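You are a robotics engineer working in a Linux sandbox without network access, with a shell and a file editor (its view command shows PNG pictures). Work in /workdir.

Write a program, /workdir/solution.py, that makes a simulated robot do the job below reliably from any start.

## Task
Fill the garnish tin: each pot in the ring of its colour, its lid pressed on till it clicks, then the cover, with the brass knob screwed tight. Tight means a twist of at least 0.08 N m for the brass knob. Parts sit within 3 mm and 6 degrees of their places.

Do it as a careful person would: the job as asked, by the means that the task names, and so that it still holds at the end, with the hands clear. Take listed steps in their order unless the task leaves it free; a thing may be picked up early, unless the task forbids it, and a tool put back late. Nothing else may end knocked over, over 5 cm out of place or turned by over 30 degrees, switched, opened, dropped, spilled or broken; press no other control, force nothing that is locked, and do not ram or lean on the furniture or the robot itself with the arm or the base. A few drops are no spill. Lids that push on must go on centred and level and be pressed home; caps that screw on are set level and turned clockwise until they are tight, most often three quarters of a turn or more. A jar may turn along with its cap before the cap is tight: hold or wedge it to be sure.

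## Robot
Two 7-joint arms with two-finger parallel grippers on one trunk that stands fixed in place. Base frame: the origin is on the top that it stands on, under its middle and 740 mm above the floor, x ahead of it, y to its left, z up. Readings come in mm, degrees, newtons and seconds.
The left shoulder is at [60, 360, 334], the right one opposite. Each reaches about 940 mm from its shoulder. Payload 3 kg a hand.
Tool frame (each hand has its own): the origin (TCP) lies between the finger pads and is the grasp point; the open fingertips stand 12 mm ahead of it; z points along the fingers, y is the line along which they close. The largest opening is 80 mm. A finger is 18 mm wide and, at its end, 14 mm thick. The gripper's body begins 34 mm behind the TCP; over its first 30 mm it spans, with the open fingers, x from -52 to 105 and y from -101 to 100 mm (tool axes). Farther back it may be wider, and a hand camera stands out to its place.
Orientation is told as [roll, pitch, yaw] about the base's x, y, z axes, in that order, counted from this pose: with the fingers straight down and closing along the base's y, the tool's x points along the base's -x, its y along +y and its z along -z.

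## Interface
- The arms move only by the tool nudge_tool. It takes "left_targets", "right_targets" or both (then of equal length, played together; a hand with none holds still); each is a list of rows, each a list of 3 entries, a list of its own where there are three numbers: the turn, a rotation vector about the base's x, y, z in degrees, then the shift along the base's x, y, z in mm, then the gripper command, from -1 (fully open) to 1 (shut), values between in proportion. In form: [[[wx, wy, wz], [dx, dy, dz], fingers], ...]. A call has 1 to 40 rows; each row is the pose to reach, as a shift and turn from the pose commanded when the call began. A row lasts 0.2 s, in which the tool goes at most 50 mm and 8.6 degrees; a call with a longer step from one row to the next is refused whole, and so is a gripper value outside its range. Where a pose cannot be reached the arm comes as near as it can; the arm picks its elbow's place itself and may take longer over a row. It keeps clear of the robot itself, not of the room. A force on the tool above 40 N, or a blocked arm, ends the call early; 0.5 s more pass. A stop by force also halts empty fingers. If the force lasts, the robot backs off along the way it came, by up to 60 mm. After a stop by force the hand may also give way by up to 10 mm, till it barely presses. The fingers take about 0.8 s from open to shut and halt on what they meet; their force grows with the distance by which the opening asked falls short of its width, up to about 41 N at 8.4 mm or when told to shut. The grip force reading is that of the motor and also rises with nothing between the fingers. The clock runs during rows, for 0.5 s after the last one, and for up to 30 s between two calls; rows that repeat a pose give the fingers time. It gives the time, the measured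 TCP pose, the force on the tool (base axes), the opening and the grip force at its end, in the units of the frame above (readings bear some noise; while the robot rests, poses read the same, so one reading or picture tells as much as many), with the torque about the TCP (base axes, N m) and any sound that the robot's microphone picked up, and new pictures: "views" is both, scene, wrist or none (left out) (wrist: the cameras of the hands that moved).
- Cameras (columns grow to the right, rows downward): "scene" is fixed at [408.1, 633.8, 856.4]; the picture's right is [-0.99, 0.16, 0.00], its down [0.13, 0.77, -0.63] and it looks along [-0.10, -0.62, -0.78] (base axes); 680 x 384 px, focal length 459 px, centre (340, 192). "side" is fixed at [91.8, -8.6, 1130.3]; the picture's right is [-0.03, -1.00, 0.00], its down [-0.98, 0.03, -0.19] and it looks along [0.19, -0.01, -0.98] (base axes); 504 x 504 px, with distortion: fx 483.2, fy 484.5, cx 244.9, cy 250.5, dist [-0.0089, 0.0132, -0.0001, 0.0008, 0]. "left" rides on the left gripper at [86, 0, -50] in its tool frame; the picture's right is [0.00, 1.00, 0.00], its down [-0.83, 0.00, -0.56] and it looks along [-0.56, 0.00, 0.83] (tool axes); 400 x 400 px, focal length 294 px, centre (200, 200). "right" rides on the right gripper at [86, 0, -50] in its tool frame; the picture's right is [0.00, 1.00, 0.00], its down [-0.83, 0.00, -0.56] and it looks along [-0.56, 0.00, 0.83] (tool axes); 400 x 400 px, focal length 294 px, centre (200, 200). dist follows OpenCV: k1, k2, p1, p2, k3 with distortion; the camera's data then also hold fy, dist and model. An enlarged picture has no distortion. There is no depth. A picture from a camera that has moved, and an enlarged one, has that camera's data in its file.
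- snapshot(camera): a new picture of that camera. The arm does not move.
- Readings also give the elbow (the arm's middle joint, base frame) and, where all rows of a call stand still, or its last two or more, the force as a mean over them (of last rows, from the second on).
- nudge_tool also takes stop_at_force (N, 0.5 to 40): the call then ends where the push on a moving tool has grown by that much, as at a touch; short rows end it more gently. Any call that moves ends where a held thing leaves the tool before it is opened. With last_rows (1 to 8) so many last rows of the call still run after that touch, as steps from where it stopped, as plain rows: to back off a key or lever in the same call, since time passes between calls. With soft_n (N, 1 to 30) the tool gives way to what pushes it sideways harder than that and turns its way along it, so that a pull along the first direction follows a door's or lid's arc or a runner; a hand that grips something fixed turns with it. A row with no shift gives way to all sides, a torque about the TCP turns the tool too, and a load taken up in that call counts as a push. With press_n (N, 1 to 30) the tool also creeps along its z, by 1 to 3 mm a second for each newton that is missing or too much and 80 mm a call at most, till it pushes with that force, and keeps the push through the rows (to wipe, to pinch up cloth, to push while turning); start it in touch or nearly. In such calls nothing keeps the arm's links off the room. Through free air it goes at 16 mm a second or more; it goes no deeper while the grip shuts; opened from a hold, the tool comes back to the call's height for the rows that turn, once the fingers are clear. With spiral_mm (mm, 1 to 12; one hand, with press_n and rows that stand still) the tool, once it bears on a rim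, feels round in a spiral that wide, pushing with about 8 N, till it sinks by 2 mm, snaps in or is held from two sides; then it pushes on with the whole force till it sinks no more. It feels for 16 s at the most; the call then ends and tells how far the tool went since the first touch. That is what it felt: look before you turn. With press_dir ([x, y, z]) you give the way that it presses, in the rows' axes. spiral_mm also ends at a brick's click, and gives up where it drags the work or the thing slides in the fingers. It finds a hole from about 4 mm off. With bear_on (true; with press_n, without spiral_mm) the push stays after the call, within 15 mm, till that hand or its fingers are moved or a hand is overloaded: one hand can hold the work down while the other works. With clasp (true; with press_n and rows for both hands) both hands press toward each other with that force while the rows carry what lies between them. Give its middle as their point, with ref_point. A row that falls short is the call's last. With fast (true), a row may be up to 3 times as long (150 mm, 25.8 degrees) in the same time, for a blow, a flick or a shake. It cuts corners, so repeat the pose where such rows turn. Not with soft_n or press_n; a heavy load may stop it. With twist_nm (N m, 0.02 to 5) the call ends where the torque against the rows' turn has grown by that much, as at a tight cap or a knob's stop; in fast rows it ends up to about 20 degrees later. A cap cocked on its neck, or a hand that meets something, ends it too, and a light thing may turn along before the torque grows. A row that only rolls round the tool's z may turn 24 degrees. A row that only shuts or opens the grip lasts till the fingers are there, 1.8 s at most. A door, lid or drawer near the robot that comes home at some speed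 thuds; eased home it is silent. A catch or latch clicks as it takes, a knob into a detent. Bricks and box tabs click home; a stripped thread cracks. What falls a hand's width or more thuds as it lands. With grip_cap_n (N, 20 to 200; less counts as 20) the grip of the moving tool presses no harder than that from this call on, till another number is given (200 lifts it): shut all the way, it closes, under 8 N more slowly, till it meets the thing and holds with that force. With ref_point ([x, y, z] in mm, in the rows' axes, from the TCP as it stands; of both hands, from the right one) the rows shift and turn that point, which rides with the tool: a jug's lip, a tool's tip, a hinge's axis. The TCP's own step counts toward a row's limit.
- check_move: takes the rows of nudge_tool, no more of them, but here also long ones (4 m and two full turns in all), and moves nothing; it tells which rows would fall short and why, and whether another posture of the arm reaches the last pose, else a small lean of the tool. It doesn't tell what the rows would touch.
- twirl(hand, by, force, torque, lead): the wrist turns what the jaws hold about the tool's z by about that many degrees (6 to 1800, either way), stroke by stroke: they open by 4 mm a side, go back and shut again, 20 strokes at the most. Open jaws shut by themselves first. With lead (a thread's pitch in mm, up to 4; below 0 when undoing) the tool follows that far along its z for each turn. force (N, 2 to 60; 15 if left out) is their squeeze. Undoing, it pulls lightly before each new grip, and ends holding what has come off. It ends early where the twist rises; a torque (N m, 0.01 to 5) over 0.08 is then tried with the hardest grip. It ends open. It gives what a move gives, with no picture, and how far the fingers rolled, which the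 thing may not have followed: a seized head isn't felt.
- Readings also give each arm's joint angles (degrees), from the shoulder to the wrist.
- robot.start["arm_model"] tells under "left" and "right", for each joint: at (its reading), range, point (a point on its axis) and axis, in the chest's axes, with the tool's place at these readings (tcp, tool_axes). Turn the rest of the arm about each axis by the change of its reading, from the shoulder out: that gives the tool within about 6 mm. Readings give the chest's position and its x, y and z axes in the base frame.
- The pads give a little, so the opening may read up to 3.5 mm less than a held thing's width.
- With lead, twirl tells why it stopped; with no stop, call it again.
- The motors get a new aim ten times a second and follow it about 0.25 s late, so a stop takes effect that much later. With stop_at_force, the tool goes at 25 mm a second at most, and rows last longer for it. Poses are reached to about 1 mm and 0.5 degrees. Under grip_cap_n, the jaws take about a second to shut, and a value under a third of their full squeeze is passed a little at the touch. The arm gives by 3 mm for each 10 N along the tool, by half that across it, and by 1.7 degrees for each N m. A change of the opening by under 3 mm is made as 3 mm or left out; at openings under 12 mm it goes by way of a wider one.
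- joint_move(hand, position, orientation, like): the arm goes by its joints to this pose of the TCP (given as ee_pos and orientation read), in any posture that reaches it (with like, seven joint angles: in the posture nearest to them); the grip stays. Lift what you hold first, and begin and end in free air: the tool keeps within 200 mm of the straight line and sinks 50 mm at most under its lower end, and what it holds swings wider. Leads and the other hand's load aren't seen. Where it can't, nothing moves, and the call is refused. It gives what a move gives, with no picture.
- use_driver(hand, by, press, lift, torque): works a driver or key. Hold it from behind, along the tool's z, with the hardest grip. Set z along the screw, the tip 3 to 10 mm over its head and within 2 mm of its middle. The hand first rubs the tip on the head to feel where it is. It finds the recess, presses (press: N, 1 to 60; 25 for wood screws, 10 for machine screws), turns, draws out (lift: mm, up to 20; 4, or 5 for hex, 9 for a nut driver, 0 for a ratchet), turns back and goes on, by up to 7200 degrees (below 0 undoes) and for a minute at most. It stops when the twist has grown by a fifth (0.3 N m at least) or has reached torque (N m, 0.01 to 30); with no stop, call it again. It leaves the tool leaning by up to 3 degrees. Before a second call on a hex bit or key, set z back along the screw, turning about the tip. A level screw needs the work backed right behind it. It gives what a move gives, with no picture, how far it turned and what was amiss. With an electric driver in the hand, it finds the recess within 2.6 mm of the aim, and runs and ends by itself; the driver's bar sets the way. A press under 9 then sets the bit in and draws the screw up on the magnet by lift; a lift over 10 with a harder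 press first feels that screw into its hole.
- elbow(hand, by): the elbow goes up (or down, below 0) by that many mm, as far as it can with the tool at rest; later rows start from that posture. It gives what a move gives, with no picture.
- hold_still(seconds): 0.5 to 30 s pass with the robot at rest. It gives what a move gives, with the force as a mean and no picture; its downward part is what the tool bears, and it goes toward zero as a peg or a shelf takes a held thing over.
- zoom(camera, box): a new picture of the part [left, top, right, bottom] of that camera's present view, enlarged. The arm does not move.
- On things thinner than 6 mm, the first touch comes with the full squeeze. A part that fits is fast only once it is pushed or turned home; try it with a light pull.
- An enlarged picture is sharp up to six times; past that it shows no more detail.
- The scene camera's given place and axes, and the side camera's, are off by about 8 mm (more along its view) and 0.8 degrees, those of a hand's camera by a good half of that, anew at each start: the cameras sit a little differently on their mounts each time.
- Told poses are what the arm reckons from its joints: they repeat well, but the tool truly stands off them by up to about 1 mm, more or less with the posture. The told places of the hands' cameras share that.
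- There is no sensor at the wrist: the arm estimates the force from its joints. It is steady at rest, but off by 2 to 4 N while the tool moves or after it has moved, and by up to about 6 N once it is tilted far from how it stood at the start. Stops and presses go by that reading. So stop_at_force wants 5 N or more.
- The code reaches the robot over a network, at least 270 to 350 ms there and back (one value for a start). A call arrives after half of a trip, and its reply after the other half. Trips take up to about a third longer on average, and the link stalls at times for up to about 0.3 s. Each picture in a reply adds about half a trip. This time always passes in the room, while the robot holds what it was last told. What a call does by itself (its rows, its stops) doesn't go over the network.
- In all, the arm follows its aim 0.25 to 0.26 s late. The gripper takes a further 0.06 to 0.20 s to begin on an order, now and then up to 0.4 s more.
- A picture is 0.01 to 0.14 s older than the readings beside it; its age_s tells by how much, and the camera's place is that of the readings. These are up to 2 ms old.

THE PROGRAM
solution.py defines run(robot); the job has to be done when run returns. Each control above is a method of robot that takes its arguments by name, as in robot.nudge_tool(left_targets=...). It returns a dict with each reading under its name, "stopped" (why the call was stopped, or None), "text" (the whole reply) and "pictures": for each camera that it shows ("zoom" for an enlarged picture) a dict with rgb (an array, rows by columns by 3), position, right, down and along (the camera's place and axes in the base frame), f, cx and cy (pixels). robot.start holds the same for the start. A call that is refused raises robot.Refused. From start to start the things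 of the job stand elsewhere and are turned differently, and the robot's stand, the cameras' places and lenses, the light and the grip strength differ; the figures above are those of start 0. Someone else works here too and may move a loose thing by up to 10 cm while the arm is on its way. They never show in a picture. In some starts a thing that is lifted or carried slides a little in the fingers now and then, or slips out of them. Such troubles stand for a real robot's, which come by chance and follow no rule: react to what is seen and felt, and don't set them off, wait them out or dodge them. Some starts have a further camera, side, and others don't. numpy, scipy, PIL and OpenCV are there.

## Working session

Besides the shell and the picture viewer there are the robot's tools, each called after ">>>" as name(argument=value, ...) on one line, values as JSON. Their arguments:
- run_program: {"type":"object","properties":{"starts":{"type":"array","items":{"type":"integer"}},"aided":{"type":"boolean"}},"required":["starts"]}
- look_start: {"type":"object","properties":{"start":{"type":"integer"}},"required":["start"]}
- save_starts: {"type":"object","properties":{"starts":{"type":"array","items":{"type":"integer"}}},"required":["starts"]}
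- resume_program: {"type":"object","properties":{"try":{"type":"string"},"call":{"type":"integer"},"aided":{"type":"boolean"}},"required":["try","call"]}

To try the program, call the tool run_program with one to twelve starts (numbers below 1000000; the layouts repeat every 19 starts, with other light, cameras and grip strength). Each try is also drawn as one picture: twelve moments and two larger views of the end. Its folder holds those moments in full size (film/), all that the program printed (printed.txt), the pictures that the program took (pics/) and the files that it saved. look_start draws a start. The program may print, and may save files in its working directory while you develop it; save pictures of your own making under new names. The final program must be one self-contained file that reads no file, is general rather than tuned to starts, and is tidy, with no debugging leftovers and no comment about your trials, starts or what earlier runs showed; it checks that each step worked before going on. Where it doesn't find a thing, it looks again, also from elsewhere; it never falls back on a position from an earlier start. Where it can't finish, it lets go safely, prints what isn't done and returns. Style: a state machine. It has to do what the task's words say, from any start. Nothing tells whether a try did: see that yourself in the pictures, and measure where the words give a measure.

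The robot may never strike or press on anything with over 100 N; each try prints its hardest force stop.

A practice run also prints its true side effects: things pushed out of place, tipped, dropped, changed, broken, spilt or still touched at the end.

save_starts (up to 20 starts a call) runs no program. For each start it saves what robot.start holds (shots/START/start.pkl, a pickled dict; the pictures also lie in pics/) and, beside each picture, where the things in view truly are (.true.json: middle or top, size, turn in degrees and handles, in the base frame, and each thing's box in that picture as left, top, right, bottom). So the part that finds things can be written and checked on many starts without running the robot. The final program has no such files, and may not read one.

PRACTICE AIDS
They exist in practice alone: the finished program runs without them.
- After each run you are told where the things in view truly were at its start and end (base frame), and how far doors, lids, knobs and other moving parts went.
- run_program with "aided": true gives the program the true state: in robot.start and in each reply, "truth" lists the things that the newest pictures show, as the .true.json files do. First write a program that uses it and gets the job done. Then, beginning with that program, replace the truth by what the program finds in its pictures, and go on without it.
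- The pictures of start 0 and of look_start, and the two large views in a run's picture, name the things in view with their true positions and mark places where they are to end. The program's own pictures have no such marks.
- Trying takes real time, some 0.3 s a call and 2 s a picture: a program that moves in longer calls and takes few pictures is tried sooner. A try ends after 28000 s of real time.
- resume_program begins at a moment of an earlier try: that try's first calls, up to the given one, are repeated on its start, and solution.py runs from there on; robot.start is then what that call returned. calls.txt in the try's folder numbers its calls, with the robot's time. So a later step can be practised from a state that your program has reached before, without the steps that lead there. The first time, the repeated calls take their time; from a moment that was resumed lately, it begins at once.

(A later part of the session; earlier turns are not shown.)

>>> run_program(starts=[39,41,42,43,44,46,47,48], aided=true)

```text
start 39: the program ran to its end; ended at 1345 s after 617 calls; force stops 0; side effects: none; picture: runs/018_start39/film.png
truly, at the start (base frame, mm): garnish tin middle [354.0, 90.0, 30.0], turned -87.0 degrees; candied fruit pot middle [191.0, -280.0, 18.0], turned 133.0 degrees; pistachio pot middle [500.0, -278.0, 18.0], turned 155.0 degrees; coconut pot middle [454.0, -83.0, 18.0], turned -100.0 degrees; raisin pot middle [565.0, -179.0, 18.0], turned 137.0 degrees; cashew pot middle [430.0, -172.0, 18.0], turned -96.0 degrees; almond pot middle [314.0, -254.0, 18.0], turned -95.0 degrees; rose petal pot middle [276.0, -325.0, 18.0], turned -2.0 degrees; tin cover middle [403.0, 325.0, 18.0], turned -90.0 degrees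; pot lid middle [154.0, 239.0, 10.0], turned 148.0 degrees; pot lid middle [175.0, 118.0, 10.0], turned -51.0 degrees; pot lid middle [224.0, 452.0, 10.0], turned -172.0 degrees; pot lid middle [247.0, 328.0, 10.0], turned 77.0 degrees; pot lid middle [258.0, -73.0, 10.0], turned 154.0 degrees; pot lid middle [116.0, -46.0, 10.0], turned -161.0 degrees; pot lid middle [120.0, -167.0, 10.0], turned 77.0 degrees
truly, at the end (base frame, mm): garnish tin middle [354.0, 96.0, 30.0], turned -88.0 degrees; candied fruit pot middle [354.0, 96.0, 22.0], turned 165.0 degrees; pistachio pot middle [356.0, 30.0, 22.0], turned -35.0 degrees; coconut pot middle [412.0, 65.0, 22.0], turned -22.0 degrees; raisin pot middle [411.0, 131.0, 22.0], turned 140.0 degrees; cashew pot middle [352.0, 161.0, 22.0], turned -110.0 degrees; almond pot middle [296.0, 127.0, 22.0], turned -151.0 degrees; rose petal pot middle [298.0, 60.0, 22.0], turned 60.0 degrees; tin cover middle [355.0, 96.0, 68.0], turned -126.0 degrees; pot lid middle [356.0, 30.0, 44.0], turned -152.0 degrees; pot lid middle [354.0, 96.0, 44.0], turned -79.0 degrees; pot lid middle [412.0, 65.0, 44.0], turned 70.0 degrees; pot lid middle [296.0, 127.0, 44.0], turned -9.0 degrees; pot lid middle [411.0, 131.0, 44.0], turned 173.0 degrees; pot lid middle [298.0, 60.0, 44.0], turned -160.0 degrees; pot lid middle [352.0, 161.0, 44.0], turned 111.0 degrees
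Trouble: the pot is not where it was.
The tin is filled, covered and screwed tight.

start 41: the program ran to its end; ended at 1628 s after 774 calls; force stops 0; side effects: none; picture: runs/018_start41/film.png
truly, at the start (base frame, mm): garnish tin middle [338.0, 85.0, 30.0], turned -100.0 degrees; candied fruit pot middle [43.0, -146.0, 18.0], turned 105.0 degrees; pistachio pot middle [471.0, -233.0, 18.0], turned 68.0 degrees; coconut pot middle [299.0, -317.0, 18.0], turned 2.0 degrees; raisin pot middle [458.0, -136.0, 18.0], turned -80.0 degrees; cashew pot middle [556.0, -324.0, 18.0], turned -126.0 degrees; almond pot middle [609.0, -221.0, 18.0], turned -5.0 degrees; rose petal pot middle [465.0, -331.0, 18.0], turned -8.0 degrees; tin cover middle [346.0, 367.0, 18.0], turned -90.0 degrees; pot lid middle [189.0, 279.0, 10.0], turned -104.0 degrees; pot lid middle [187.0, 426.0, 10.0], turned -30.0 degrees; pot lid middle [103.0, 102.0, 10.0], turned -6.0 degrees; pot lid middle [348.0, -236.0, 10.0], turned 173.0 degrees; pot lid middle [378.0, -152.0, 10.0], turned 67.0 degrees; pot lid middle [112.0, -62.0, 10.0], turned 92.0 degrees; pot lid middle [214.0, -171.0, 10.0], turned 145.0 degrees
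truly, at the end (base frame, mm): garnish tin middle [334.0, 83.0, 30.0], turned -100.0 degrees; candied fruit pot middle [269.0, 59.0, 32.0], turned 59.0 degrees; pistachio pot middle [322.0, 17.0, 22.0], turned -107.0 degrees; coconut pot middle [384.0, 40.0, 22.0], turned -31.0 degrees; raisin pot middle [395.0, 106.0, 22.0], turned -62.0 degrees; cashew pot middle [345.0, 149.0, 22.0], turned -47.0 degrees; almond pot middle [283.0, 125.0, 22.0], turned 14.0 degrees; rose petal pot middle [333.0, 83.0, 22.0], turned -4.0 degrees; tin cover middle [346.0, 367.0, 18.0], turned -90.0 degrees; pot lid middle [189.0, 279.0, 10.0], turned -104.0 degrees; pot lid middle [187.0, 426.0, 10.0], turned -30.0 degrees; pot lid middle [103.0, 102.0, 10.0], turned -6.0 degrees; pot lid middle [348.0, -236.0, 10.0], turned 173.0 degrees; pot lid middle [378.0, -152.0, 10.0], turned 67.0 degrees; pot lid middle [112.0, -62.0, 10.0], turned 92.0 degrees; pot lid middle [214.0, -171.0, 10.0], turned 145.0 degrees
Trouble: the pot is not where it was.
Trouble: the pot is not where it was.
Trouble: the pot is not where it was.
Trouble: the pot is not where it was.
Trouble: the pot is not where it was.
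Trouble: the pot does not sit in its place.
No pot is to be seen; looking again.
No pot is to be seen; looking again.
No pot is to be seen; looking again.
No pot is to be seen; looking again.
No pot is to be seen; looking again.
No pot is to be seen; looking again.
Not done: 1 pot, 7 lid, 1 cover, 1 knob, tightening the knob.

start 42: the program ran to its end; ended at 1367 s after 594 calls; force stops 0; side effects: none; picture: runs/018_start42/film.png
truly, at the start (base frame, mm): garnish tin middle [413.0, -28.0, 30.0], turned -94.0 degrees; candied fruit pot middle [229.0, 62.0, 18.0], turned -13.0 degrees; pistachio pot middle [387.0, -468.0, 18.0], turned -35.0 degrees; coconut pot middle [451.0, -280.0, 18.0], turned -115.0 degrees; raisin pot middle [622.0, -331.0, 18.0], turned 156.0 degrees; cashew pot middle [438.0, -371.0, 18.0], turned 163.0 degrees; almond pot middle [251.0, -247.0, 18.0], turned 71.0 degrees; rose petal pot middle [394.0, -194.0, 18.0], turned -168.0 degrees; tin cover middle [403.0, 206.0, 18.0], turned -87.0 degrees; pot lid middle [40.0, 185.0, 10.0], turned -66.0 degrees; pot lid middle [211.0, 148.0, 10.0], turned 71.0 degrees; pot lid middle [119.0, 100.0, 10.0], turned 86.0 degrees; pot lid middle [141.0, -8.0, 10.0], turned 156.0 degrees; pot lid middle [200.0, -112.0, 10.0], turned -57.0 degrees; pot lid middle [67.0, -197.0, 10.0], turned -89.0 degrees; pot lid middle [150.0, -254.0, 10.0], turned 49.0 degrees
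truly, at the end (base frame, mm): garnish tin middle [414.0, -28.0, 30.0], turned -94.0 degrees; candied fruit pot middle [414.0, -29.0, 22.0], turned -17.0 degrees; pistachio pot middle [410.0, -94.0, 22.0], turned -84.0 degrees; coconut pot middle [468.0, -64.0, 22.0], turned -117.0 degrees; raisin pot middle [473.0, 1.0, 22.0], turned 92.0 degrees; cashew pot middle [417.0, 37.0, 22.0], turned 146.0 degrees; almond pot middle [359.0, 8.0, 22.0], turned 7.0 degrees; rose petal pot middle [355.0, -57.0, 22.0], turned -81.0 degrees; tin cover middle [403.0, 206.0, 18.0], turned -87.0 degrees; pot lid middle [473.0, 1.0, 44.0], turned 68.0 degrees; pot lid middle [355.0, -57.0, 44.0], turned 125.0 degrees; pot lid middle [414.0, -29.0, 44.0], turned -31.0 degrees; pot lid middle [410.0, -94.0, 44.0], turned 121.0 degrees; brass knob middle [357.0, -265.0, 13.0], turned -165.0 degrees; steamer leaflet middle [641.0, 580.0, 133.0], turned -90.0 degrees; barfi pack middle [203.0, -705.0, 10.0], turned -2.0 degrees
Trouble: the lid is not where it was.
No lid is within reach; looking again.
No lid is within reach; looking again.
No lid is within reach; looking again.
No lid is within reach; looking again.
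No lid is within reach; looking again.
Not done: 1 lid, 1 cover, 1 knob, tightening the knob.

start 43: the program ran to its end; ended at 1248 s after 648 calls; force stops 0; side effects: none; picture: runs/018_start43/film.png
truly, at the start (base frame, mm): garnish tin middle [411.0, -112.0, 30.0], turned -95.0 degrees; candied fruit pot middle [228.0, -117.0, 18.0], turned 161.0 degrees; pistachio pot middle [267.0, -371.0, 18.0], turned -76.0 degrees; coconut pot middle [314.0, -288.0, 18.0], turned -26.0 degrees; raisin pot middle [474.0, -366.0, 18.0], turned -36.0 degrees; cashew pot middle [448.0, -458.0, 18.0], turned 134.0 degrees; almond pot middle [224.0, -455.0, 18.0], turned -66.0 degrees; rose petal pot middle [585.0, -466.0, 18.0], turned -170.0 degrees; tin cover middle [348.0, 167.0, 18.0], turned 97.0 degrees; pot lid middle [116.0, 186.0, 10.0], turned 120.0 degrees; pot lid middle [172.0, 64.0, 10.0], turned -94.0 degrees; pot lid middle [235.0, -37.0, 10.0], turned 83.0 degrees; pot lid middle [101.0, -138.0, 10.0], turned 95.0 degrees; pot lid middle [134.0, -52.0, 10.0], turned -4.0 degrees; pot lid middle [215.0, -288.0, 10.0], turned 73.0 degrees; pot lid middle [338.0, -497.0, 10.0], turned 118.0 degrees
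truly, at the end (base frame, mm): garnish tin middle [411.0, -112.0, 30.0], turned -95.0 degrees; candied fruit pot middle [411.0, -113.0, 22.0], turned 141.0 degrees; pistachio pot middle [406.0, -178.0, 22.0], turned -65.0 degrees; coconut pot middle [466.0, -151.0, 22.0], turned 104.0 degrees; raisin pot middle [472.0, -84.0, 22.0], turned -40.0 degrees; cashew pot middle [418.0, -47.0, 22.0], turned -111.0 degrees; almond pot middle [357.0, -74.0, 22.0], turned -56.0 degrees; rose petal pot middle [351.0, -140.0, 22.0], turned -176.0 degrees; tin cover middle [412.0, -113.0, 68.0], turned 76.0 degrees; pot lid middle [472.0, -84.0, 44.0], turned 10.0 degrees; pot lid middle [357.0, -74.0, 44.0], turned -157.0 degrees; pot lid middle [411.0, -113.0, 44.0], turned 108.0 degrees; pot lid middle [418.0, -47.0, 44.0], turned 135.0 degrees; pot lid middle [351.0, -140.0, 44.0], turned 50.0 degrees; pot lid middle [406.0, -178.0, 44.0], turned 128.0 degrees; pot lid middle [466.0, -151.0, 44.0], turned 99.0 degrees
Trouble: the cover does not sit in its place.
No cover is to be seen; looking again.
No cover is to be seen; looking again.
No cover is to be seen; looking again.
No cover is to be seen; looking again.
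No cover is to be seen; looking again.
Not done: 1 cover, 1 knob, tightening the knob.

start 44: the program ran to its end; ended at 1108 s after 540 calls; force stops 0; side effects: none; picture: runs/018_start44/film.png
truly, at the start (base frame, mm): garnish tin middle [379.0, 61.0, 30.0], turned -91.0 degrees; candied fruit pot middle [266.0, -92.0, 18.0], turned -118.0 degrees; pistachio pot middle [570.0, -164.0, 18.0], turned -139.0 degrees; coconut pot middle [379.0, -109.0, 18.0], turned -15.0 degrees; raisin pot middle [460.0, -93.0, 18.0], turned -80.0 degrees; cashew pot middle [371.0, -200.0, 18.0], turned -79.0 degrees; almond pot middle [459.0, -246.0, 18.0], turned 39.0 degrees; rose petal pot middle [243.0, -332.0, 18.0], turned -155.0 degrees; tin cover middle [416.0, 368.0, 18.0], turned -89.0 degrees; pot lid middle [211.0, 225.0, 10.0], turned -166.0 degrees; pot lid middle [221.0, 318.0, 10.0], turned -100.0 degrees; pot lid middle [142.0, -37.0, 10.0], turned -114.0 degrees; pot lid middle [228.0, 141.0, 10.0], turned -166.0 degrees; pot lid middle [139.0, -125.0, 10.0], turned -89.0 degrees; pot lid middle [115.0, -212.0, 10.0], turned 21.0 degrees; pot lid middle [234.0, -198.0, 10.0], turned -58.0 degrees
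truly, at the end (base frame, mm): garnish tin middle [380.0, 62.0, 30.0], turned -91.0 degrees; candied fruit pot middle [380.0, 63.0, 22.0], turned -163.0 degrees; pistachio pot middle [378.0, -4.0, 22.0], turned 70.0 degrees; coconut pot middle [437.0, 28.0, 22.0], turned -165.0 degrees; raisin pot middle [437.0, 94.0, 22.0], turned 159.0 degrees; cashew pot middle [381.0, 127.0, 22.0], turned -125.0 degrees; almond pot middle [323.0, 96.0, 22.0], turned 83.0 degrees; rose petal pot middle [322.0, 29.0, 22.0], turned 83.0 degrees; tin cover middle [380.0, 63.0, 68.0], turned -168.0 degrees; pot lid middle [380.0, 63.0, 44.0], turned 179.0 degrees; pot lid middle [378.0, -4.0, 44.0], turned -70.0 degrees; pot lid middle [322.0, 29.0, 44.0], turned -71.0 degrees; pot lid middle [381.0, 127.0, 44.0], turned 134.0 degrees; pot lid middle [323.0, 96.0, 44.0], turned -59.0 degrees; pot lid middle [437.0, 28.0, 44.0], turned 21.0 degrees; pot lid middle [437.0, 94.0, 44.0], turned -29.0 degrees
The tin is filled, covered and screwed tight.

start 46: the program ran to its end; ended at 1236 s after 587 calls; force stops 0; side effects: none; picture: runs/018_start46/film.png
truly, at the start (base frame, mm): garnish tin middle [388.0, 63.0, 30.0], turned -169.0 degrees; candied fruit pot middle [410.0, -284.0, 18.0], turned 8.0 degrees; pistachio pot middle [270.0, -362.0, 18.0], turned 157.0 degrees; coconut pot middle [484.0, -130.0, 18.0], turned 129.0 degrees; raisin pot middle [584.0, -223.0, 18.0], turned -24.0 degrees; cashew pot middle [434.0, -392.0, 18.0], turned 102.0 degrees; almond pot middle [531.0, -321.0, 18.0], turned 158.0 degrees; rose petal pot middle [223.0, -232.0, 18.0], turned -81.0 degrees; tin cover middle [420.0, 329.0, 18.0], turned -92.0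 degrees; pot lid middle [254.0, 397.0, 10.0], turned 159.0 degrees; pot lid middle [214.0, 10.0, 10.0], turned 129.0 degrees; pot lid middle [167.0, 190.0, 10.0], turned -92.0 degrees; pot lid middle [122.0, -75.0, 10.0], turned 73.0 degrees; pot lid middle [253.0, 297.0, 10.0], turned -33.0 degrees; pot lid middle [233.0, -112.0, 10.0], turned -12.0 degrees; pot lid middle [77.0, -194.0, 10.0], turned -135.0 degrees
truly, at the end (base frame, mm): garnish tin middle [388.0, 64.0, 30.0], turned -169.0 degrees; candied fruit pot middle [387.0, 64.0, 22.0], turned -72.0 degrees; pistachio pot middle [324.0, 53.0, 22.0], turned 153.0 degrees; coconut pot middle [365.0, 2.0, 22.0], turned 123.0 degrees; raisin pot middle [431.0, 14.0, 22.0], turned -47.0 degrees; cashew pot middle [453.0, 76.0, 22.0], turned -36.0 degrees; almond pot middle [410.0, 127.0, 22.0], turned -160.0 degrees; rose petal pot middle [345.0, 115.0, 22.0], turned -129.0 degrees; tin cover middle [389.0, 66.0, 68.0], turned -126.0 degrees; pot lid middle [431.0, 14.0, 44.0], turned -161.0 degrees; pot lid middle [324.0, 53.0, 44.0], turned 140.0 degrees; pot lid middle [410.0, 127.0, 44.0], turned -112.0 degrees; pot lid middle [365.0, 2.0, 44.0], turned 144.0 degrees; pot lid middle [387.0, 64.0, 44.0], turned -67.0 degrees; pot lid middle [453.0, 76.0, 44.0], turned 30.0 degrees; pot lid middle [345.0, 115.0, 44.0], turned -94.0 degrees
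Trouble: the right hand did not arrive (stopped in row 10 (right hand): the held thing left the tool; the commanded pose is now the measured one).
The tin is filled, covered and screwed tight.

start 47: the program ran to its end; ended at 1213 s after 558 calls; force stops 0; side effects: none; picture: runs/018_start47/film.png
truly, at the start (base frame, mm): garnish tin middle [392.0, -25.0, 30.0], turned -105.0 degrees; candied fruit pot middle [209.0, -337.0, 18.0], turned -49.0 degrees; pistachio pot middle [449.0, -368.0, 18.0], turned 21.0 degrees; coconut pot middle [647.0, -273.0, 18.0], turned -65.0 degrees; raisin pot middle [334.0, -347.0, 18.0], turned 125.0 degrees; cashew pot middle [486.0, -237.0, 18.0], turned -122.0 degrees; almond pot middle [401.0, -470.0, 18.0], turned 81.0 degrees; rose petal pot middle [340.0, -238.0, 18.0], turned -95.0 degrees; tin cover middle [389.0, 268.0, 18.0], turned -84.0 degrees; pot lid middle [85.0, 196.0, 10.0], turned 145.0 degrees; pot lid middle [207.0, 240.0, 10.0], turned -41.0 degrees; pot lid middle [210.0, 91.0, 10.0], turned 125.0 degrees; pot lid middle [110.0, 47.0, 10.0], turned -95.0 degrees; pot lid middle [229.0, -243.0, 10.0], turned 68.0 degrees; pot lid middle [156.0, -66.0, 10.0], turned 142.0 degrees; pot lid middle [95.0, -169.0, 10.0], turned -177.0 degrees
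truly, at the end (base frame, mm): garnish tin middle [392.0, -25.0, 30.0], turned -105.0 degrees; candied fruit pot middle [392.0, -24.0, 22.0], turned 85.0 degrees; pistachio pot middle [372.0, -87.0, 28.0], turned -2.0 degrees; coconut pot middle [440.0, -72.0, 22.0], turned -110.0 degrees; raisin pot middle [456.0, -8.0, 22.0], turned 155.0 degrees; cashew pot middle [410.0, 40.0, 22.0], turned 176.0 degrees; almond pot middle [346.0, 22.0, 22.0], turned 141.0 degrees; rose petal pot middle [329.0, -41.0, 22.0], turned -50.0 degrees; tin cover middle [389.0, 268.0, 18.0], turned -84.0 degrees; pot lid middle [85.0, 196.0, 10.0], turned 145.0 degrees; pot lid middle [207.0, 240.0, 10.0], turned -41.0 degrees; pot lid middle [210.0, 91.0, 10.0], turned 125.0 degrees; pot lid middle [110.0, 47.0, 10.0], turned -95.0 degrees; pot lid middle [229.0, -243.0, 10.0], turned 68.0 degrees; pot lid middle [156.0, -66.0, 10.0], turned 142.0 degrees; pot lid middle [95.0, -169.0, 10.0], turned -177.0 degrees
Trouble: the right hand did not arrive (stopped in row 10 (right hand): the held thing left the tool; the commanded pose is now the measured one).
Trouble: the right hand did not arrive (stopped in row 15 (right hand): the held thing left the tool; the commanded pose is now the measured one).
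Trouble: the right hand did not arrive (stopped in row 15 (right hand): the held thing left the tool; the commanded pose is now the measured one).
No pot is to be seen; looking again.
No pot is to be seen; looking again.
No pot is to be seen; looking again.
No pot is to be seen; looking again.
No pot is to be seen; looking again.
No pot is to be seen; looking again.
Not done: 1 pot, 7 lid, 1 cover, 1 knob, tightening the knob.

start 48: the program ran to its end; ended at 1541 s after 766 calls; force stops 0; side effects: none; picture: runs/018_start48/film.png
truly, at the start (base frame, mm): garnish tin middle [408.0, -33.0, 30.0], turned -94.0 degrees; candied fruit pot middle [536.0, -395.0, 18.0], turned 142.0 degrees; pistachio pot middle [226.0, -351.0, 18.0], turned 50.0 degrees; coconut pot middle [467.0, -213.0, 18.0], turned -101.0 degrees; raisin pot middle [278.0, -196.0, 18.0], turned -9.0 degrees; cashew pot middle [468.0, -296.0, 18.0], turned 147.0 degrees; almond pot middle [360.0, -310.0, 18.0], turned -107.0 degrees; rose petal pot middle [115.0, -231.0, 18.0], turned -166.0 degrees; tin cover middle [405.0, 264.0, 18.0], turned -177.0 degrees; pot lid middle [173.0, 63.0, 10.0], turned 71.0 degrees; pot lid middle [245.0, 162.0, 10.0], turned 80.0 degrees; pot lid middle [86.0, 170.0, 10.0], turned -138.0 degrees; pot lid middle [101.0, -145.0, 10.0], turned 137.0 degrees; pot lid middle [162.0, -27.0, 10.0], turned 178.0 degrees; pot lid middle [219.0, -108.0, 10.0], turned 78.0 degrees; pot lid middle [193.0, -202.0, 10.0], turned 87.0 degrees
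truly, at the end (base frame, mm): garnish tin middle [410.0, -32.0, 30.0], turned -94.0 degrees; candied fruit pot middle [409.0, -31.0, 22.0], turned 49.0 degrees; pistachio pot middle [405.0, -97.0, 22.0], turned -11.0 degrees; coconut pot middle [464.0, -70.0, 22.0], turned 147.0 degrees; raisin pot middle [470.0, -3.0, 22.0], turned 16.0 degrees; cashew pot middle [414.0, 34.0, 22.0], turned 99.0 degrees; almond pot middle [355.0, 5.0, 22.0], turned -81.0 degrees; rose petal pot middle [351.0, -62.0, 22.0], turned 160.0 degrees; tin cover middle [409.0, -31.0, 68.0], turned 148.0 degrees; pot lid middle [355.0, 5.0, 44.0], turned 51.0 degrees; pot lid middle [470.0, -3.0, 44.0], turned 74.0 degrees; pot lid middle [405.0, -97.0, 44.0], turned -169.0 degrees; pot lid middle [351.0, -62.0, 44.0], turned -167.0 degrees; pot lid middle [464.0, -70.0, 44.0], turned 35.0 degrees; pot lid middle [414.0, 34.0, 44.0], turned 131.0 degrees; pot lid middle [409.0, -31.0, 44.0], turned 127.0 degrees
Trouble: the pot is not where it was.
Trouble: the left hand did not arrive (stopped in row 5 (left hand): the held thing left the tool; the commanded pose is now the measured one).
Trouble: the left hand did not arrive (stopped in row 10 (left hand): the held thing left the tool; the commanded pose is now the measured one).
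Trouble: the cover does not sit in its place.
No cover is to be seen; looking again.
No cover is to be seen; looking again.
No cover is to be seen; looking again.
No cover is to be seen; looking again.
No cover is to be seen; looking again.
Not done: 1 cover, 1 knob, tightening the knob.
```

```bash
cd /workdir; for s in 41 42 43 47 48 46 39; do echo "=== $s"; grep -n -B3 "^TROUBLE" runs/018_start$s/log.txt | grep -v "^--" | cut -c1-230; done | head -90
```

```text
=== 41
127-    95 nudge l  t206 [ 219.8 -131.3   60.3 -209.9    0.1] F [0. 1. 0.] Mz -0.02 op 63.9 q [  69   24    3  133   -3   23 -136]  
128-    96 view 32 
129-      locate pot [ 219.76 -131.47] 0.0 8.0 -> [ 221.12 -132.24] 0.17
130:TROUBLE the pot is not where it was
387-    254 nudge l  t526 [ 223.3 -131.1   60.1   -0.1   -0.1] F [-0.  0. -0.] Mz -0.05 op 64.3 q [ 72  24   0 133   0  23  71]  
388-    255 view 73 
389-      locate pot [ 222.84 -131.68] 0.0 8.0 -> [ 219.68 -131.25] 0.19
390:TROUBLE the pot is not where it was
455-    306 nudge l  t640 [ 216.3 -132.2   59.9 -194.6   -0.4] F [0. 0. 1.] Mz -0.11 op 64.3 q [  70   24    2  133   -2   23 -121]  
456-    307 view 94 
457-      locate pot [ 215.88 -132.56] 0.0 8.0 -> [ 222.82 -132.93] 0.17
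458:TROUBLE the pot is not where it was
523-    358 nudge l  t750 [ 220.9 -132.5   60.1 -240.3    0. ] F [0. 1. 1.] Mz 0.06 op 64.3 q [  70   24    1  133   -2   23 -167]  
524-    359 view 115 
525-      locate pot [ 220.84 -132.31] 0.0 8.0 -> [ 222.98 -133.43] 0.2
526:TROUBLE the pot is not where it was
584-    407 nudge l  t855 [ 221.9 -132.9   60.9 -224.9   -0.2] F [-0.  0. -1.] Mz -0.06 op 63.9 q [  67   24    5  133   -4   23 -150]  
585-    408 view 135 
586-      locate pot [ 221.57 -133.21] 0.0 8.0 -> [ 217.72 -131.86] 0.19
587:TROUBLE the pot is not where it was
743-      locate tin [337.68  84.28] 0.0 12.0 -> [333.78  82.43] 0.46
744-      locate_tin [337.68  84.28  20.5 ] 12.0 -> [333.78  82.43  20.  ] 0.46
745-      locate pot [271.76  59.85] 4.0 8.0 -> [268.32  57.79] 0.27
746:TROUBLE the pot does not sit in its place
=== 42
653-      truth new pot lid [-42. 222.  10.] -53.0
654-    395 view 85 
655-      locate lid [ 40.05 185.77] 0.0 8.0 -> [ 43.74 188.96] 0.03
656:TROUBLE the lid is not where it was
=== 43
739-      locate tin [ 412.47 -112.46] 0.0 12.0 -> [ 418.12 -119.97] 0.21
740-      locate_tin [ 412.47 -112.46   24.51] 12.0 -> [ 418.12 -119.97   31.01] 0.21
741-      locate cover [ 418.12 -119.97] 50.0 8.0 -> [ 413.56 -111.98] 0.6
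742:TROUBLE the cover does not sit in its place
=== 47
221-CARRY [381s]
222-      truth new cashew pot [ 465. -171.   18.] -109.0
223-    149 nudge r  t316 [ 465.4 -166.1  100.1   19.1   -0.1] F [ 1. -2. -2.] Mz -0.14 op 27.2 q [ 25  10   1 147  -1  22   7] in hand [ 2.1 -4.4 82.1] tilt 0 ['stopped in row 10 (right hand): the held thing left the tool']
224:TROUBLE the right hand did not arrive (stopped in row 10 (right hand): the held thing left the tool; the commanded pose is now the measured one)
325-    221 nudge r  t472 [ 403.2 -263.3  110.3  203.7    0. ] F [ 1. -2. -2.] Mz -0.08 op 47.2 q [   6   -3   10  164    2   19 -190] in hand [-0.1 -0.3 12.3] tilt 1 
326-      truth new pistachio pot [376. -88.  28.] 178.0
327-    222 nudge r  t476 [373.4 -88.  110.1 254.2  -0.1] F [ 1. -2. -1.] Mz -0.14 op 35.6 q [  19    5   21  154   -5   22 -210] in hand [ 0.9  2.5 82.1] tilt 90 ['stopped in row 15 (right hand): the held thing left the tool']
328:TROUBLE the right hand did not arrive (stopped in row 15 (right hand): the held thing left the tool; the commanded pose is now the measured one)
431-CARRY [664s]
432-      truth new coconut pot [ 654. -351.   18.] -34.0
433-    296 nudge r  t640 [ 610.4 -429.7   80.5   45.2  -24.3] F [ 1.  1. -1.] Mz -0.03 op 35.6 q [-44  29  35 133  25  11 -84] in hand [-53.1  24.2  92.7] tilt 179 ['stopped in row 15 (right hand): the held thing left the tool']
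434:TROUBLE the right hand did not arrive (stopped in row 15 (right hand): the held thing left the tool; the commanded pose is now the measured one)
=== 48
81-    68 nudge r  t154 [ 535.6 -395.8   60.8   75.1   -0.3] F [-0. -2.  1.] Mz 0.05 op 64.0 q [ -7  20   2 141  -2  19 -78]  
82-    69 view 27 
83-      locate pot [ 536.29 -395.91] 0.0 8.0 -> [ 528.97 -387.75] 0.04
84:TROUBLE the pot is not where it was
299-CARRY [425s]
300-      truth new raisin pot [ 278. -198.   18.] -8.0
301-    201 nudge l  t414 [ 282.1 -191.4   79.2    0.6   -0.2] F [-2.  0. -2.] Mz -0.02 op 0.0 q [ 66  30   2 117  -2  32  70] in hand [ 4.4 -6.4 61.2] tilt 0 ['stopped in row 5 (left hand): the held thing left the tool']
302:TROUBLE the left hand did not arrive (stopped in row 5 (left hand): the held thing left the tool; the commanded pose is now the measured one)
411-CARRY [571s]
412-      truth new pistachio pot [ 269. -322.   18.] 54.0
413-    278 nudge l  t582 [ 294.4 -289.    79.4 -134.9  -11.7] F [-2. -1. -0.] Mz 0.07 op 14.8 q [ 28  56  47  95 -39  43 -47] in hand [-28.    5.   68.5] tilt 0 ['stopped in row 10 (left hand): the held thing left the tool']
414:TROUBLE the left hand did not arrive (stopped in row 10 (left hand): the held thing left the tool; the commanded pose is now the measured one)
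891-      locate tin [409.71 -32.04] 0.0 12.0 -> [402.24 -38.18] 0.2
892-      locate_tin [409.71 -32.04  25.5 ] 12.0 -> [402.24 -38.18  16.5 ] 0.2
893-      locate cover [402.24 -38.18] 50.0 8.0 -> [409.52 -31.79] 0.59
894:TROUBLE the cover does not sit in its place
=== 46
268-CARRY [377s]
269-      truth new raisin pot [ 541. -115.   18.] -26.0
270-    170 nudge r  t362 [ 538.8 -153.3   78.1   13.5   -0.2] F [-0.  0. -0.] Mz 0.22 op 27.5 q [ 21  22   2 133  -2  25  12] in hand [-10.9  36.9  60. ] tilt 0 ['stopped in row 10 (right hand): the held thing left the tool']
271:TROUBLE the right hand did not arrive (stopped in row 10 (right hand): the held thing left the tool; the commanded pose is now the measured one)
=== 39
347-    216 nudge l  t460 [ 275.7 -324.6   62.2 -105.1  -12.2] F [ 0.  1. -1.] Mz 0.13 op 64.4 q [ 48  51  27  93 -25  32 -21]  
348-    217 view 55 
349-      locate pot [ 274.93 -324.68] 0.0 8.0 -> [ 267.84 -330.72] 0.02
350:TROUBLE the pot is not where it was
```

```bash
cd /workdir; cat dev/v6.py dev/slides.py dev/mont.py; sed -n '/^START_THREAD/,$p' runs/018_start44/log.txt | cut -c1-190 | grep -v "grip_cap\|nudge [lr]  t" | head -50
```

```text
exec(open('/workdir/dev/lib.py').read())
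V=views(sys.argv[1]); ims=[show(V[int(i)]['mk']()) for i in sys.argv[2:]]
while len(ims)%min(4,len(ims)): ims.append(ims[0]*0)
n=min(4,len(ims)); cv2.imwrite('/workdir/view/a.png',np.vstack([np.hstack(ims[i:i+n]) for i in range(0,len(ims),n)]))
import re,sys,numpy as np
for run in sys.argv[1:]:
    ref=None; out=[]; st=''; kind=''
    for l in open(run+'/log.txt'):
        if l[0].isupper(): st=l.split()[0]
        if l.startswith('  plan'): kind=re.search('pot|lid|cover|knob',l)[0]
        if st=='APPROACH': ref=None
        m=re.search(r'in hand \[(.*?)\] tilt (\d+)',l)
        if m and st not in('CHECK','FINISH'):
            v=np.r_[np.array(m[1].split(),float),int(m[2])]
            if ref is None: ref=v
            if abs(v-ref)[:3].max()>1.7 or abs(v-ref)[3]>3: out.append(f'{kind} {st} call {l.split()[0]} {(v-ref).round(1)}'); ref=v
    print(run,*out,sep='\n   ')
import sys, cv2, numpy as np
def mont(files, out, cols, scale=1.0, labels=None):
    ims=[cv2.imread(f) if isinstance(f,str) else f for f in files]
    ims=[cv2.resize(i,None,fx=scale,fy=scale,interpolation=cv2.INTER_CUBIC if scale>1 else cv2.INTER_AREA) for i in ims]
    h=max(i.shape[0] for i in ims); w=max(i.shape[1] for i in ims)
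    rows=(len(ims)+cols-1)//cols
    M=np.zeros((rows*h,cols*w,3),np.uint8)
    for k,i in enumerate(ims):
        r,c=divmod(k,cols); M[r*h:r*h+i.shape[0],c*w:c*w+i.shape[1]]=i
        lab = labels[k] if labels else (files[k].replace('pics/','')[-24:] if isinstance(files[k],str) else str(k))
        cv2.putText(M,str(lab),(c*w+3,r*h+14),0,0.45,(0,255,255),1)
    cv2.imwrite(out,M)
if __name__=='__main__':
    mont(sys.argv[4:],sys.argv[1],int(sys.argv[2]),float(sys.argv[3]))
START_THREAD [839s]
    470 nudge r {'stop_at_force': 8} t918 [380.6  60.6 110.7 246.7  -0.1] F [3. 1. 1.] Mz 0.03 op 28.4 q [   3   28   48  130  -35   36 -170]  
    471 nudge r {'stop_at_force': 6} t921 [379.6  61.9 101.5 246.7  -0.1] F [2. 1. 3.] Mz 0.04 op 28.4 q [   4   29   46  130  -37   36 -168]  ['stopped in row 8 (right hand): TOUCH']
    472 nudge r {'press_n': 12} t922 [379.8  62.1 101.4 246.7   0. ] F [ 0. -1. 11.] Mz 0.07 op 28.4 q [   4   29   46  129  -37   36 -168]  
    473 nudge r {'press_n': 12, 'twist_nm': 0.3} t931 [380.   62.3 100.8 -23.   -0.3] F [-0. -2. 12.] Mz -0.05 op 28.3 q [ 54  20  -1 132   0  29  76]  
TIGHTEN [886s]
      truth new tin cover [380.  63.  68.] -149.0
    480 nudge r {'press_n': 12} t944 [379.5  61.8 100.  246.4   0. ] F [-0. -1. 11.] Mz 0.06 op 28.3 q [   4   29   47  129  -38   36 -167]  
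      truth new candied fruit pot [380.  62.  22.] -163.0
      truth new cashew pot [381. 127.  22.] -125.0
      truth new pot lid [380.  62.  44.] 179.0
      truth new pot lid [381. 127.  44.] 134.0
    481 nudge r {'press_n': 12, 'twist_nm': 0.3} t952 [380.6  62.3  99.  -23.3   0.1] F [ 3.  1. 12.] Mz 0.02 op 28.3 q [ 53  20   0 131   0  29  76]  
    487 nudge r {'press_n': 12} t964 [379.5  62.7  98.7 246.6  -0.1] F [ 0. -1. 11.] Mz -0.06 op 28.4 q [   3   30   48  129  -39   36 -167]  
      truth new pot lid [323.  95.  44.] -59.0
      truth new pot lid [437.  28.  44.] 21.0
    488 nudge r {'press_n': 12, 'twist_nm': 0.3} t972 [379.8  62.9  98.  -23.1  -0.1] F [ 2. -2. 11.] Mz 0.06 op 28.4 q [ 53  20   0 131   0  28  76]  
    494 nudge r {'press_n': 12} t984 [379.6  61.5  97.8 246.1   0.1] F [-1. -2. 13.] Mz 0.14 op 28.6 q [   3   30   48  129  -40   36 -166]  
    495 nudge r {'press_n': 12, 'twist_nm': 0.3} t992 [381.5  62.4  97.4 -23.4  -0.2] F [ 3. -1. 11.] Mz 0.02 op 28.4 q [ 53  20   0 131  -1  29  77]  
    501 nudge r {'press_n': 12} t1004 [380.1  61.1  97.  246.7   0.1] F [-0. -1. 12.] Mz -0.1 op 28.6 q [   2   31   49  129  -40   36 -166]  
      truth new pot lid [437.  94.  44.] -29.0
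    502 nudge r {'press_n': 12, 'twist_nm': 0.3} t1017 [381.3  61.6  96.3 -23.6  -0.4] F [ 3. -1. 12.] Mz -0.08 op 28.4 q [ 52  20   0 131  -1  28  77]  
    508 nudge r {'press_n': 12} t1029 [379.3  61.9  96.4 246.7  -0.1] F [-1. -2. 13.] Mz -0.06 op 28.4 q [   2   32   49  129  -41   37 -166]  
    509 nudge r {'press_n': 12, 'twist_nm': 0.3} t1038 [380.6  62.8  95.8 -23.3  -0.2] F [ 2.  2. 10.] Mz 0.04 op 28.3 q [ 52  20   1 131  -1  28  77]  
    515 nudge r {'press_n': 12} t1050 [379.9  61.8  95.7 246.3   0. ] F [-1. -2. 12.] Mz 0.05 op 28.4 q [   1   32   50  129  -43   37 -164]  
    516 nudge r {'press_n': 12, 'twist_nm': 0.3} t1059 [381.6  62.6  95.  -23.3  -0.2] F [ 4. -1. 12.] Mz 0.04 op 28.4 q [ 51  21   2 131  -2  28  78]  
    522 nudge r {'press_n': 12} t1070 [379.   62.   95.  246.7   0.1] F [-1. -1. 12.] Mz -0.01 op 28.6 q [   0   33   50  129  -44   37 -164]  
    523 nudge r {'press_n': 12, 'twist_nm': 0.3} t1080 [380.5  62.1  94.2 -23.2  -0. ] F [ 2.  0. 12.] Mz 0.23 op 28.4 q [ 50  21   3 131  -2  28  78]  
    529 nudge r {'press_n': 12} t1091 [379.7  62.   94.2 246.7   0.5] F [-1. -2. 12.] Mz 0.11 op 28.6 q [  -1   33   51  129  -45   37 -163]  
    530 nudge r {'press_n': 12, 'twist_nm': 0.3} t1092 [379.6  62.6  94.3 241.5   0.5] F [1. 0. 3.] Mz 0.02 op 28.3 q [   0   33   50  129  -44   37 -159]  ['stopped in row 3 (right hand): T
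    535 nudge r {'press_n': 12} t1100 [379.2  61.4  94.  246.5   0.1] F [-0. -2. 14.] Mz 0.03 op 28.3 q [   0   33   51  129  -45   38 -163]  
    536 nudge r {'press_n': 12, 'twist_nm': 0.3} t1102 [379.8  62.   94.1 232.8   0.1] F [1. 1. 3.] Mz -0.15 op 28.3 q [   2   32   49  129  -42   36 -151]  ['stopped in row 3 (right hand): 
CHECK_KNOB [1151s]
    539 view 98 
      locate cover [380.32  61.13] 50.0 12.0 -> [379.7   62.51] 0.4
      locate knob [379.7   62.51] 76.0 8.0 -> [379.88  62.55] 0.39
FINISH [1153s]
END 1154
```

```bash
cd /workdir; python3 dev/slides.py runs/018_start*; grep -h "locate_load" runs/018_start4[678]/log.txt | awk '{print $2, $(NF-3),$(NF-2),$(NF-1),$NF}' | tr '\n' ';' | cut -c1-1800; echo; sed -n '/^CARRY \[381/,+12p' runs/018_start47/log.txt | cut -c1-200
```

```text
runs/018_start39
runs/018_start41
   pot PUT_ASIDE call 80 [-3.7 -4.6  3.3 20. ]
   pot SET_IN call 493 [-0.1  0.1 -2.2 15. ]
   pot SET_IN call 494 [-0.1  0.1 -1.3  9. ]
   pot SET_IN call 496 [ 0.   0.1 -0.5  6. ]
runs/018_start42
   lid PRESS_ON call 233 [ 0.3  0.2 -2.4  0. ]
   lid PRESS_ON call 306 [ 0.3 -0.9 -2.   1. ]
   lid PRESS_ON call 342 [-0.1  0.4 -2.6  0. ]
runs/018_start43
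   lid PRESS_ON call 385 [-0.5  0.3 -2.4  1. ]
   lid PRESS_ON call 424 [-0.1 -0.2 -1.9  0. ]
runs/018_start44
runs/018_start46
runs/018_start47
   pot CARRY call 222 [ 1.   2.8 69.8 89. ]
   pot RECOVER call 223 [ 1.   4.  -0.1  0. ]
runs/018_start48
   pot AIM call 335 [0.2 0.  2.1 0. ]
   lid PRESS_ON call 397 [-0.3 -0.2 -2.2  0. ]
   lid PRESS_ON call 496 [-0.5  0.5 -2.1  0. ]
   lid PRESS_ON call 521 [ 1.5  0.4 -1.7  1. ]
pot -> [-1.14 0.32] 0.39;pot -> [-0.91 -0.32] 0.4;pot -> [-0.33 0.58] 0.41;pot -> [-1.2 0.29] 0.44;pot -> [-0.66 -0.35] 0.43;pot -> [-0.5 0.04] 0.4;pot [ 1.15 -0.32] 0.41;lid -> [-0.22 0.36] 0.38;lid -> [-0.8 0.09] 0.33;lid -> [-0.19 0.08] 0.41;lid -> [-0.3 -0.29] 0.43;lid -> [8.77 5.12] 0.27;lid [ 0.38 -0.55] 0.4;lid -> [-0.65 -0.02] 0.36;cover -> [-0.22 -0.25] 0.29;knob -> [0.25 0.88] 0.24;pot -> [-0.9 -0.59] 0.38;pot -> [-0. -0.31] 0.43;pot -> [-0.65 0.27] 0.4;pot -> [-0.01 -0.61] 0.52;pot -> [-0.34 0.58] 0.37;pot -> [-1.52 0.56] 0.22;pot [ 2.47 -1.75] 0.41;pot 1.19 -0.9 ] 0.37;pot [ 0.76 -0.65] 0.32;pot -> [0.98 0.35] 0.38;pot -> [-0.32 0.31] 0.4;pot -> [-0.38 -1.53] 0.35;pot -> [0.12 0.65] 0.37;lid 2.99 -2.1 ] 0.38;lid -> [-1.47 0.32] 0.38;lid -> [-1.82 1.46] 0.36;lid -> [-0.28 0.61] 0.4;lid -> [-0.59 0.61] 0.4;lid -> [-1.68 1.86] 0.25;lid -> [0.21 0.51] 0.34;cover -> [-0.93 0.61] 0.36;

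CARRY [381s]
      truth new cashew pot [ 465. -171.   18.] -109.0
    149 nudge r  t316 [ 465.4 -166.1  100.1   19.1   -0.1] F [ 1. -2. -2.] Mz -0.14 op 27.2 q [ 25  10   1 147  -1  22   7] in hand [ 2.1 -4.4 82.1] tilt 0 ['stopped in row 10 (right hand): the held t
TROUBLE the right hand did not arrive (stopped in row 10 (right hand): the held thing left the tool; the commanded pose is now the measured one)
RECOVER [383s]
    150 nudge r  t318 [ 465.3 -166.1  100.    19.1   -0.1] F [ 1. -2. -2.] Mz -0.14 op 53.6 q [ 25  10   1 147  -1  22   7] in hand [ 2.  -4.4 82. ] tilt 0 
SURVEY [384s]
    151 nudge r  t319 [ 465.  -166.4  170.7   19.1   -0.1] F [ 1. -0. -2.] Mz -0.19 op 53.6 q [ 24  -1   1 147   0  34   7]  
    152 nudge r  t321 [ 465.  -166.4  170.5   19.1   -0.1] F [ 1. -0. -2.] Mz -0.19 op 79.6 q [ 24  -1   1 147   0  34   7]  
    153 joint r  t325 [ 301.8 -729.8  473.6   58.1    6.6] F [ 2. -0. -1.] Mz -0.16 op 79.6 q [ -42  -34  -12  136   -7   57 -108]  
    154 joint r  t328 [ 161.7 -713.6  369.5  109.6   10.2] F [ 2.  0. -0.] Mz -0.08 op 79.6 q [ -52  -43  -20  152  -16   59 -170]  
    155 view 42 
    156 joint r  t330 [ 309.6 -571.7  370.   156.7    9.8] F [ 1. -2. -1.] Mz -0.09 op 79.6 q [  -4  -57  -31  156  -28   69 -173]  
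```

View /workdir/runs/018_start44/film.png

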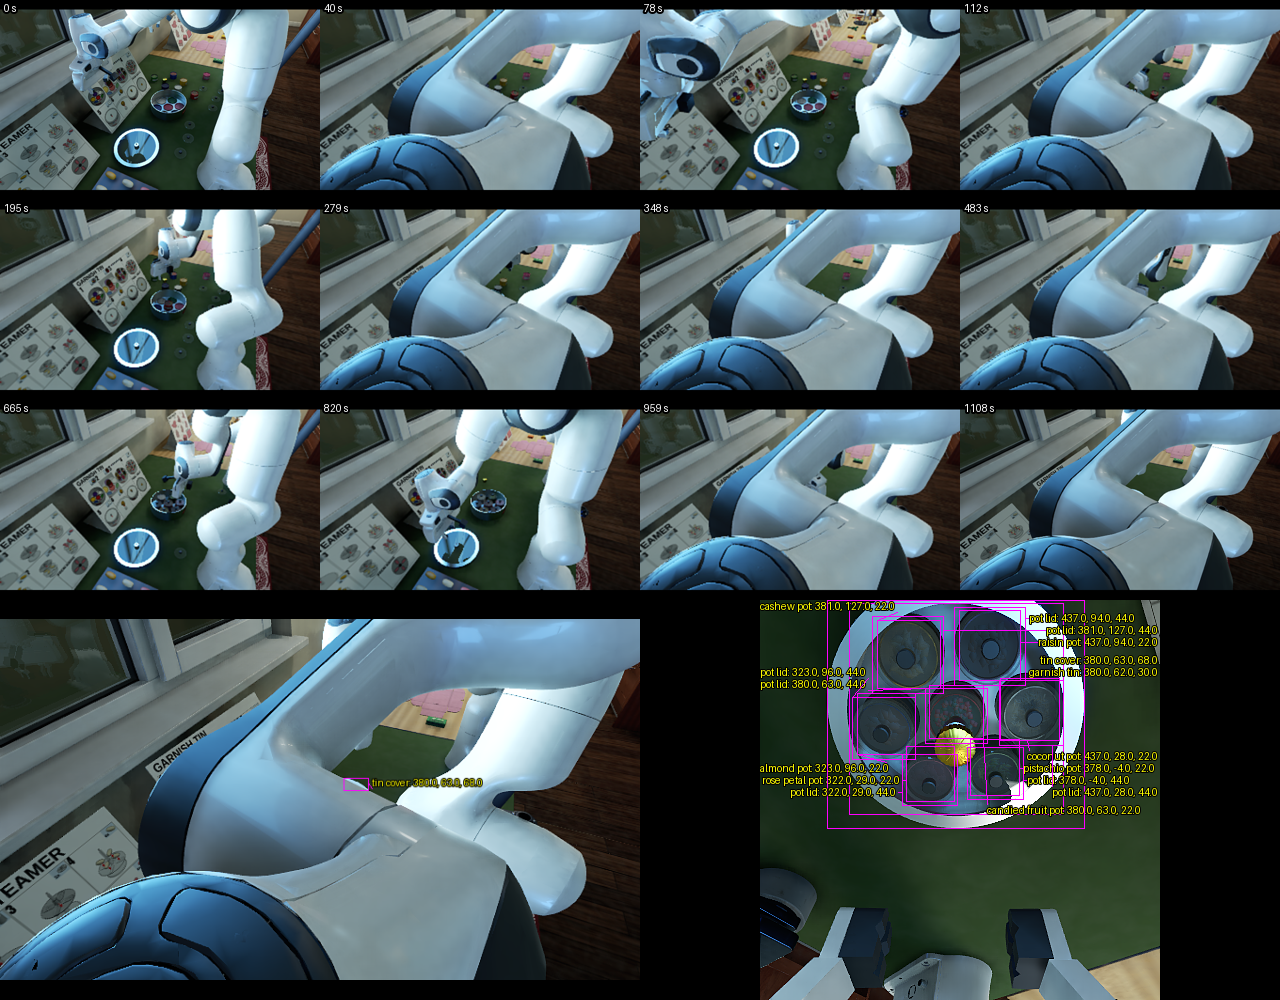

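```bash
cd /workdir; sed -n '/^TAKE_STOCK/,/^TROUBLE/p' runs/018_start41/log.txt | head -60 | cut -c1-250 | grep -v "^APPROACH\|^GRASP\|check" | sed -n 1,60p | tail -42; python3 dev/v6.py 018_start41 30 31 32 73
```

```text
    69 view 26 
      locate pot [  44.48 -141.29] 0.0 14.0 -> [  42.67 -146.13] 0.46
    71 nudge l  t161 [  42.6 -145.3   62.5 -225.1  -12. ] F [-1.  0. -1.] Mz -0.04 op 63.9 q [  80   25   10  129    8   35 -142]  
    72 view 27 
      locate pot [  42.67 -146.13] 0.0 8.0 -> [  42.35 -145.69] 0.47
    73 nudge l  t163 [  42.8 -146.1   62.2 -225.1  -12. ] F [ 0. -0. -0.] Mz -0.1 op 63.9 q [  80   25   10  129    8   35 -142]  
    74 nudge l {'stop_at_force': 8} t165 [  41.9 -145.4   31.2 -224.6  -12. ] F [-1. -0.  1.] Mz -0.01 op 63.9 q [  80   29   10  128    7   32 -142]  
    75 nudge l {'grip_cap_n': 25.0} t168 [  41.9 -145.5   31.3 -224.6  -12. ] F [-1. -0.  1.] Mz 0.0 op 46.9 q [  80   29   10  128    7   31 -142]  
CARRY [211s]
    76 nudge l  t172 [ 220.2 -140.3   79.7 -225.1  -12.1] F [ 0. -0. -0.] Mz -0.05 op 46.9 q [  68   25    3  124    6   42 -159] in hand [ 3.9 -0.1 13.2] tilt 0 
PUT_ASIDE [215s]
    77 nudge l {'stop_at_force': 8} t175 [ 220.  -140.5   40.2 -225.1  -12. ] F [ 0. -0.  1.] Mz -0.02 op 46.9 q [  67   30    4  123    5   38 -159] in hand [ 3.1  0.4 12.8] tilt 0 
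    78 nudge l {'stop_at_force': 6} t176 [ 219.9 -140.5   40.2 -225.1  -12.1] F [ 1. -0.  1.] Mz -0.03 op 46.9 q [  67   30    4  123    5   38 -159] in hand [ 3.2  0.3 12.8] tilt 0 ['stopped in row 3 (left hand): TOUCH']
    79 nudge l {'stop_at_force': 6} t178 [ 220.  -140.6   40.2 -225.1  -12.1] F [0. 0. 0.] Mz -0.06 op 46.9 q [  67   30    4  123    5   38 -159] in hand [ 3.7 -0.4 12.7] tilt 0 ['stopped in row 3 (left hand): TOUCH']
    80 nudge l  t179 [ 220.  -140.6   40.2 -225.1  -12.1] F [ 0.  0. -0.] Mz -0.07 op 63.9 q [  67   30    4  123    5   38 -159] in hand [ 0.2 -4.7 16.5] tilt 20 
    81 nudge l  t181 [ 219.6 -139.6  109.9 -225.1  -12.1] F [-0.  1.  1.] Mz -0.04 op 63.9 q [  66   21    5  124    5   46 -158]  
CHOOSE [225s]
  plan red pot left grip [ 220. -141.   30.  300.    0.] hover [ 220. -141.] to [338.  85.  34. 259.   0.]  ring 0
    82 nudge l  t183 [ 219.6 -139.7  109.8 -225.1  -12.1] F [-0.  1.  1.] Mz -0.03 op 63.9 q [  66   21    5  124    5   46 -158]  
    83 joint l  t188 [ 220.8 -140.7  110.   -60.2    0.1] F [0. 0. 0.] Mz -0.04 op 63.9 q [ 73  18  -1 132   0  30  12]  
    84 view 28 
      locate pot [ 220.  -140.6] 0.0 14.0 -> [ 221.12 -129.76] 0.29
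CHOOSE [230s]
  plan red pot left grip [ 221. -130.   30.  240.    0.] hover [ 221. -130.] to [338.  85.  34. 199.   0.]  ring 0
    85 nudge l  t190 [ 220.7 -140.7  110.   -60.3    0.1] F [ 0. -0.  0.] Mz -0.05 op 63.9 q [ 73  18  -1 132   0  30  12]  
    86 joint l  t192 [ 221.3 -129.7  109.9 -120.1   -0. ] F [0. 1. 1.] Mz -0.07 op 63.9 q [ 68  17   3 134  -2  29 -47]  
    87 view 29 
      locate pot [ 221.12 -129.76] 0.0 14.0 -> [ 217.34 -137.69] 0.33
CHOOSE [233s]
  plan red pot left grip [ 217. -138.   30.  150.    0.] hover [ 217. -138.] to [338.  85.  34. 139.   0.]  ring 0
    88 nudge l  t197 [ 221.2 -129.7  109.8 -120.     0. ] F [-0.  1.  2.] Mz -0.08 op 63.9 q [ 68  17   3 134  -2  29 -47]  
    89 joint l  t200 [ 218.  -137.6  109.7 -210.     0.1] F [0. 0. 0.] Mz 0.05 op 63.9 q [  70   18    2  133   -2   29 -136]  
    90 view 30 
      locate pot [ 217.34 -137.69] 0.0 14.0 -> [ 222.46 -133.35] 0.23
CHOOSE [241s]
  plan red pot left grip [ 222. -133.   30.  150.    0.] hover [ 222. -133.] to [338.  85.  34. 139.   0.]  ring 0
    91 nudge l  t202 [ 217.9 -137.7  109.8 -209.9    0.1] F [0. 0. 0.] Mz 0.05 op 63.9 q [  70   18    2  133   -2   29 -136]  
    92 joint l  t203 [ 222.8 -133.2  109.8 -209.9    0.1] F [-0. -0. -1.] Mz 0.03 op 63.9 q [  69   17    2  134   -1   29 -137]  
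    93 view 31 
      locate pot [ 222.46 -133.35] 0.0 14.0 -> [ 219.76 -131.47] 0.22
    95 nudge l  t206 [ 219.8 -131.3   60.3 -209.9    0.1] F [0. 1. 0.] Mz -0.02 op 63.9 q [  69   24    3  133   -3   23 -136]  
    96 view 32 
```

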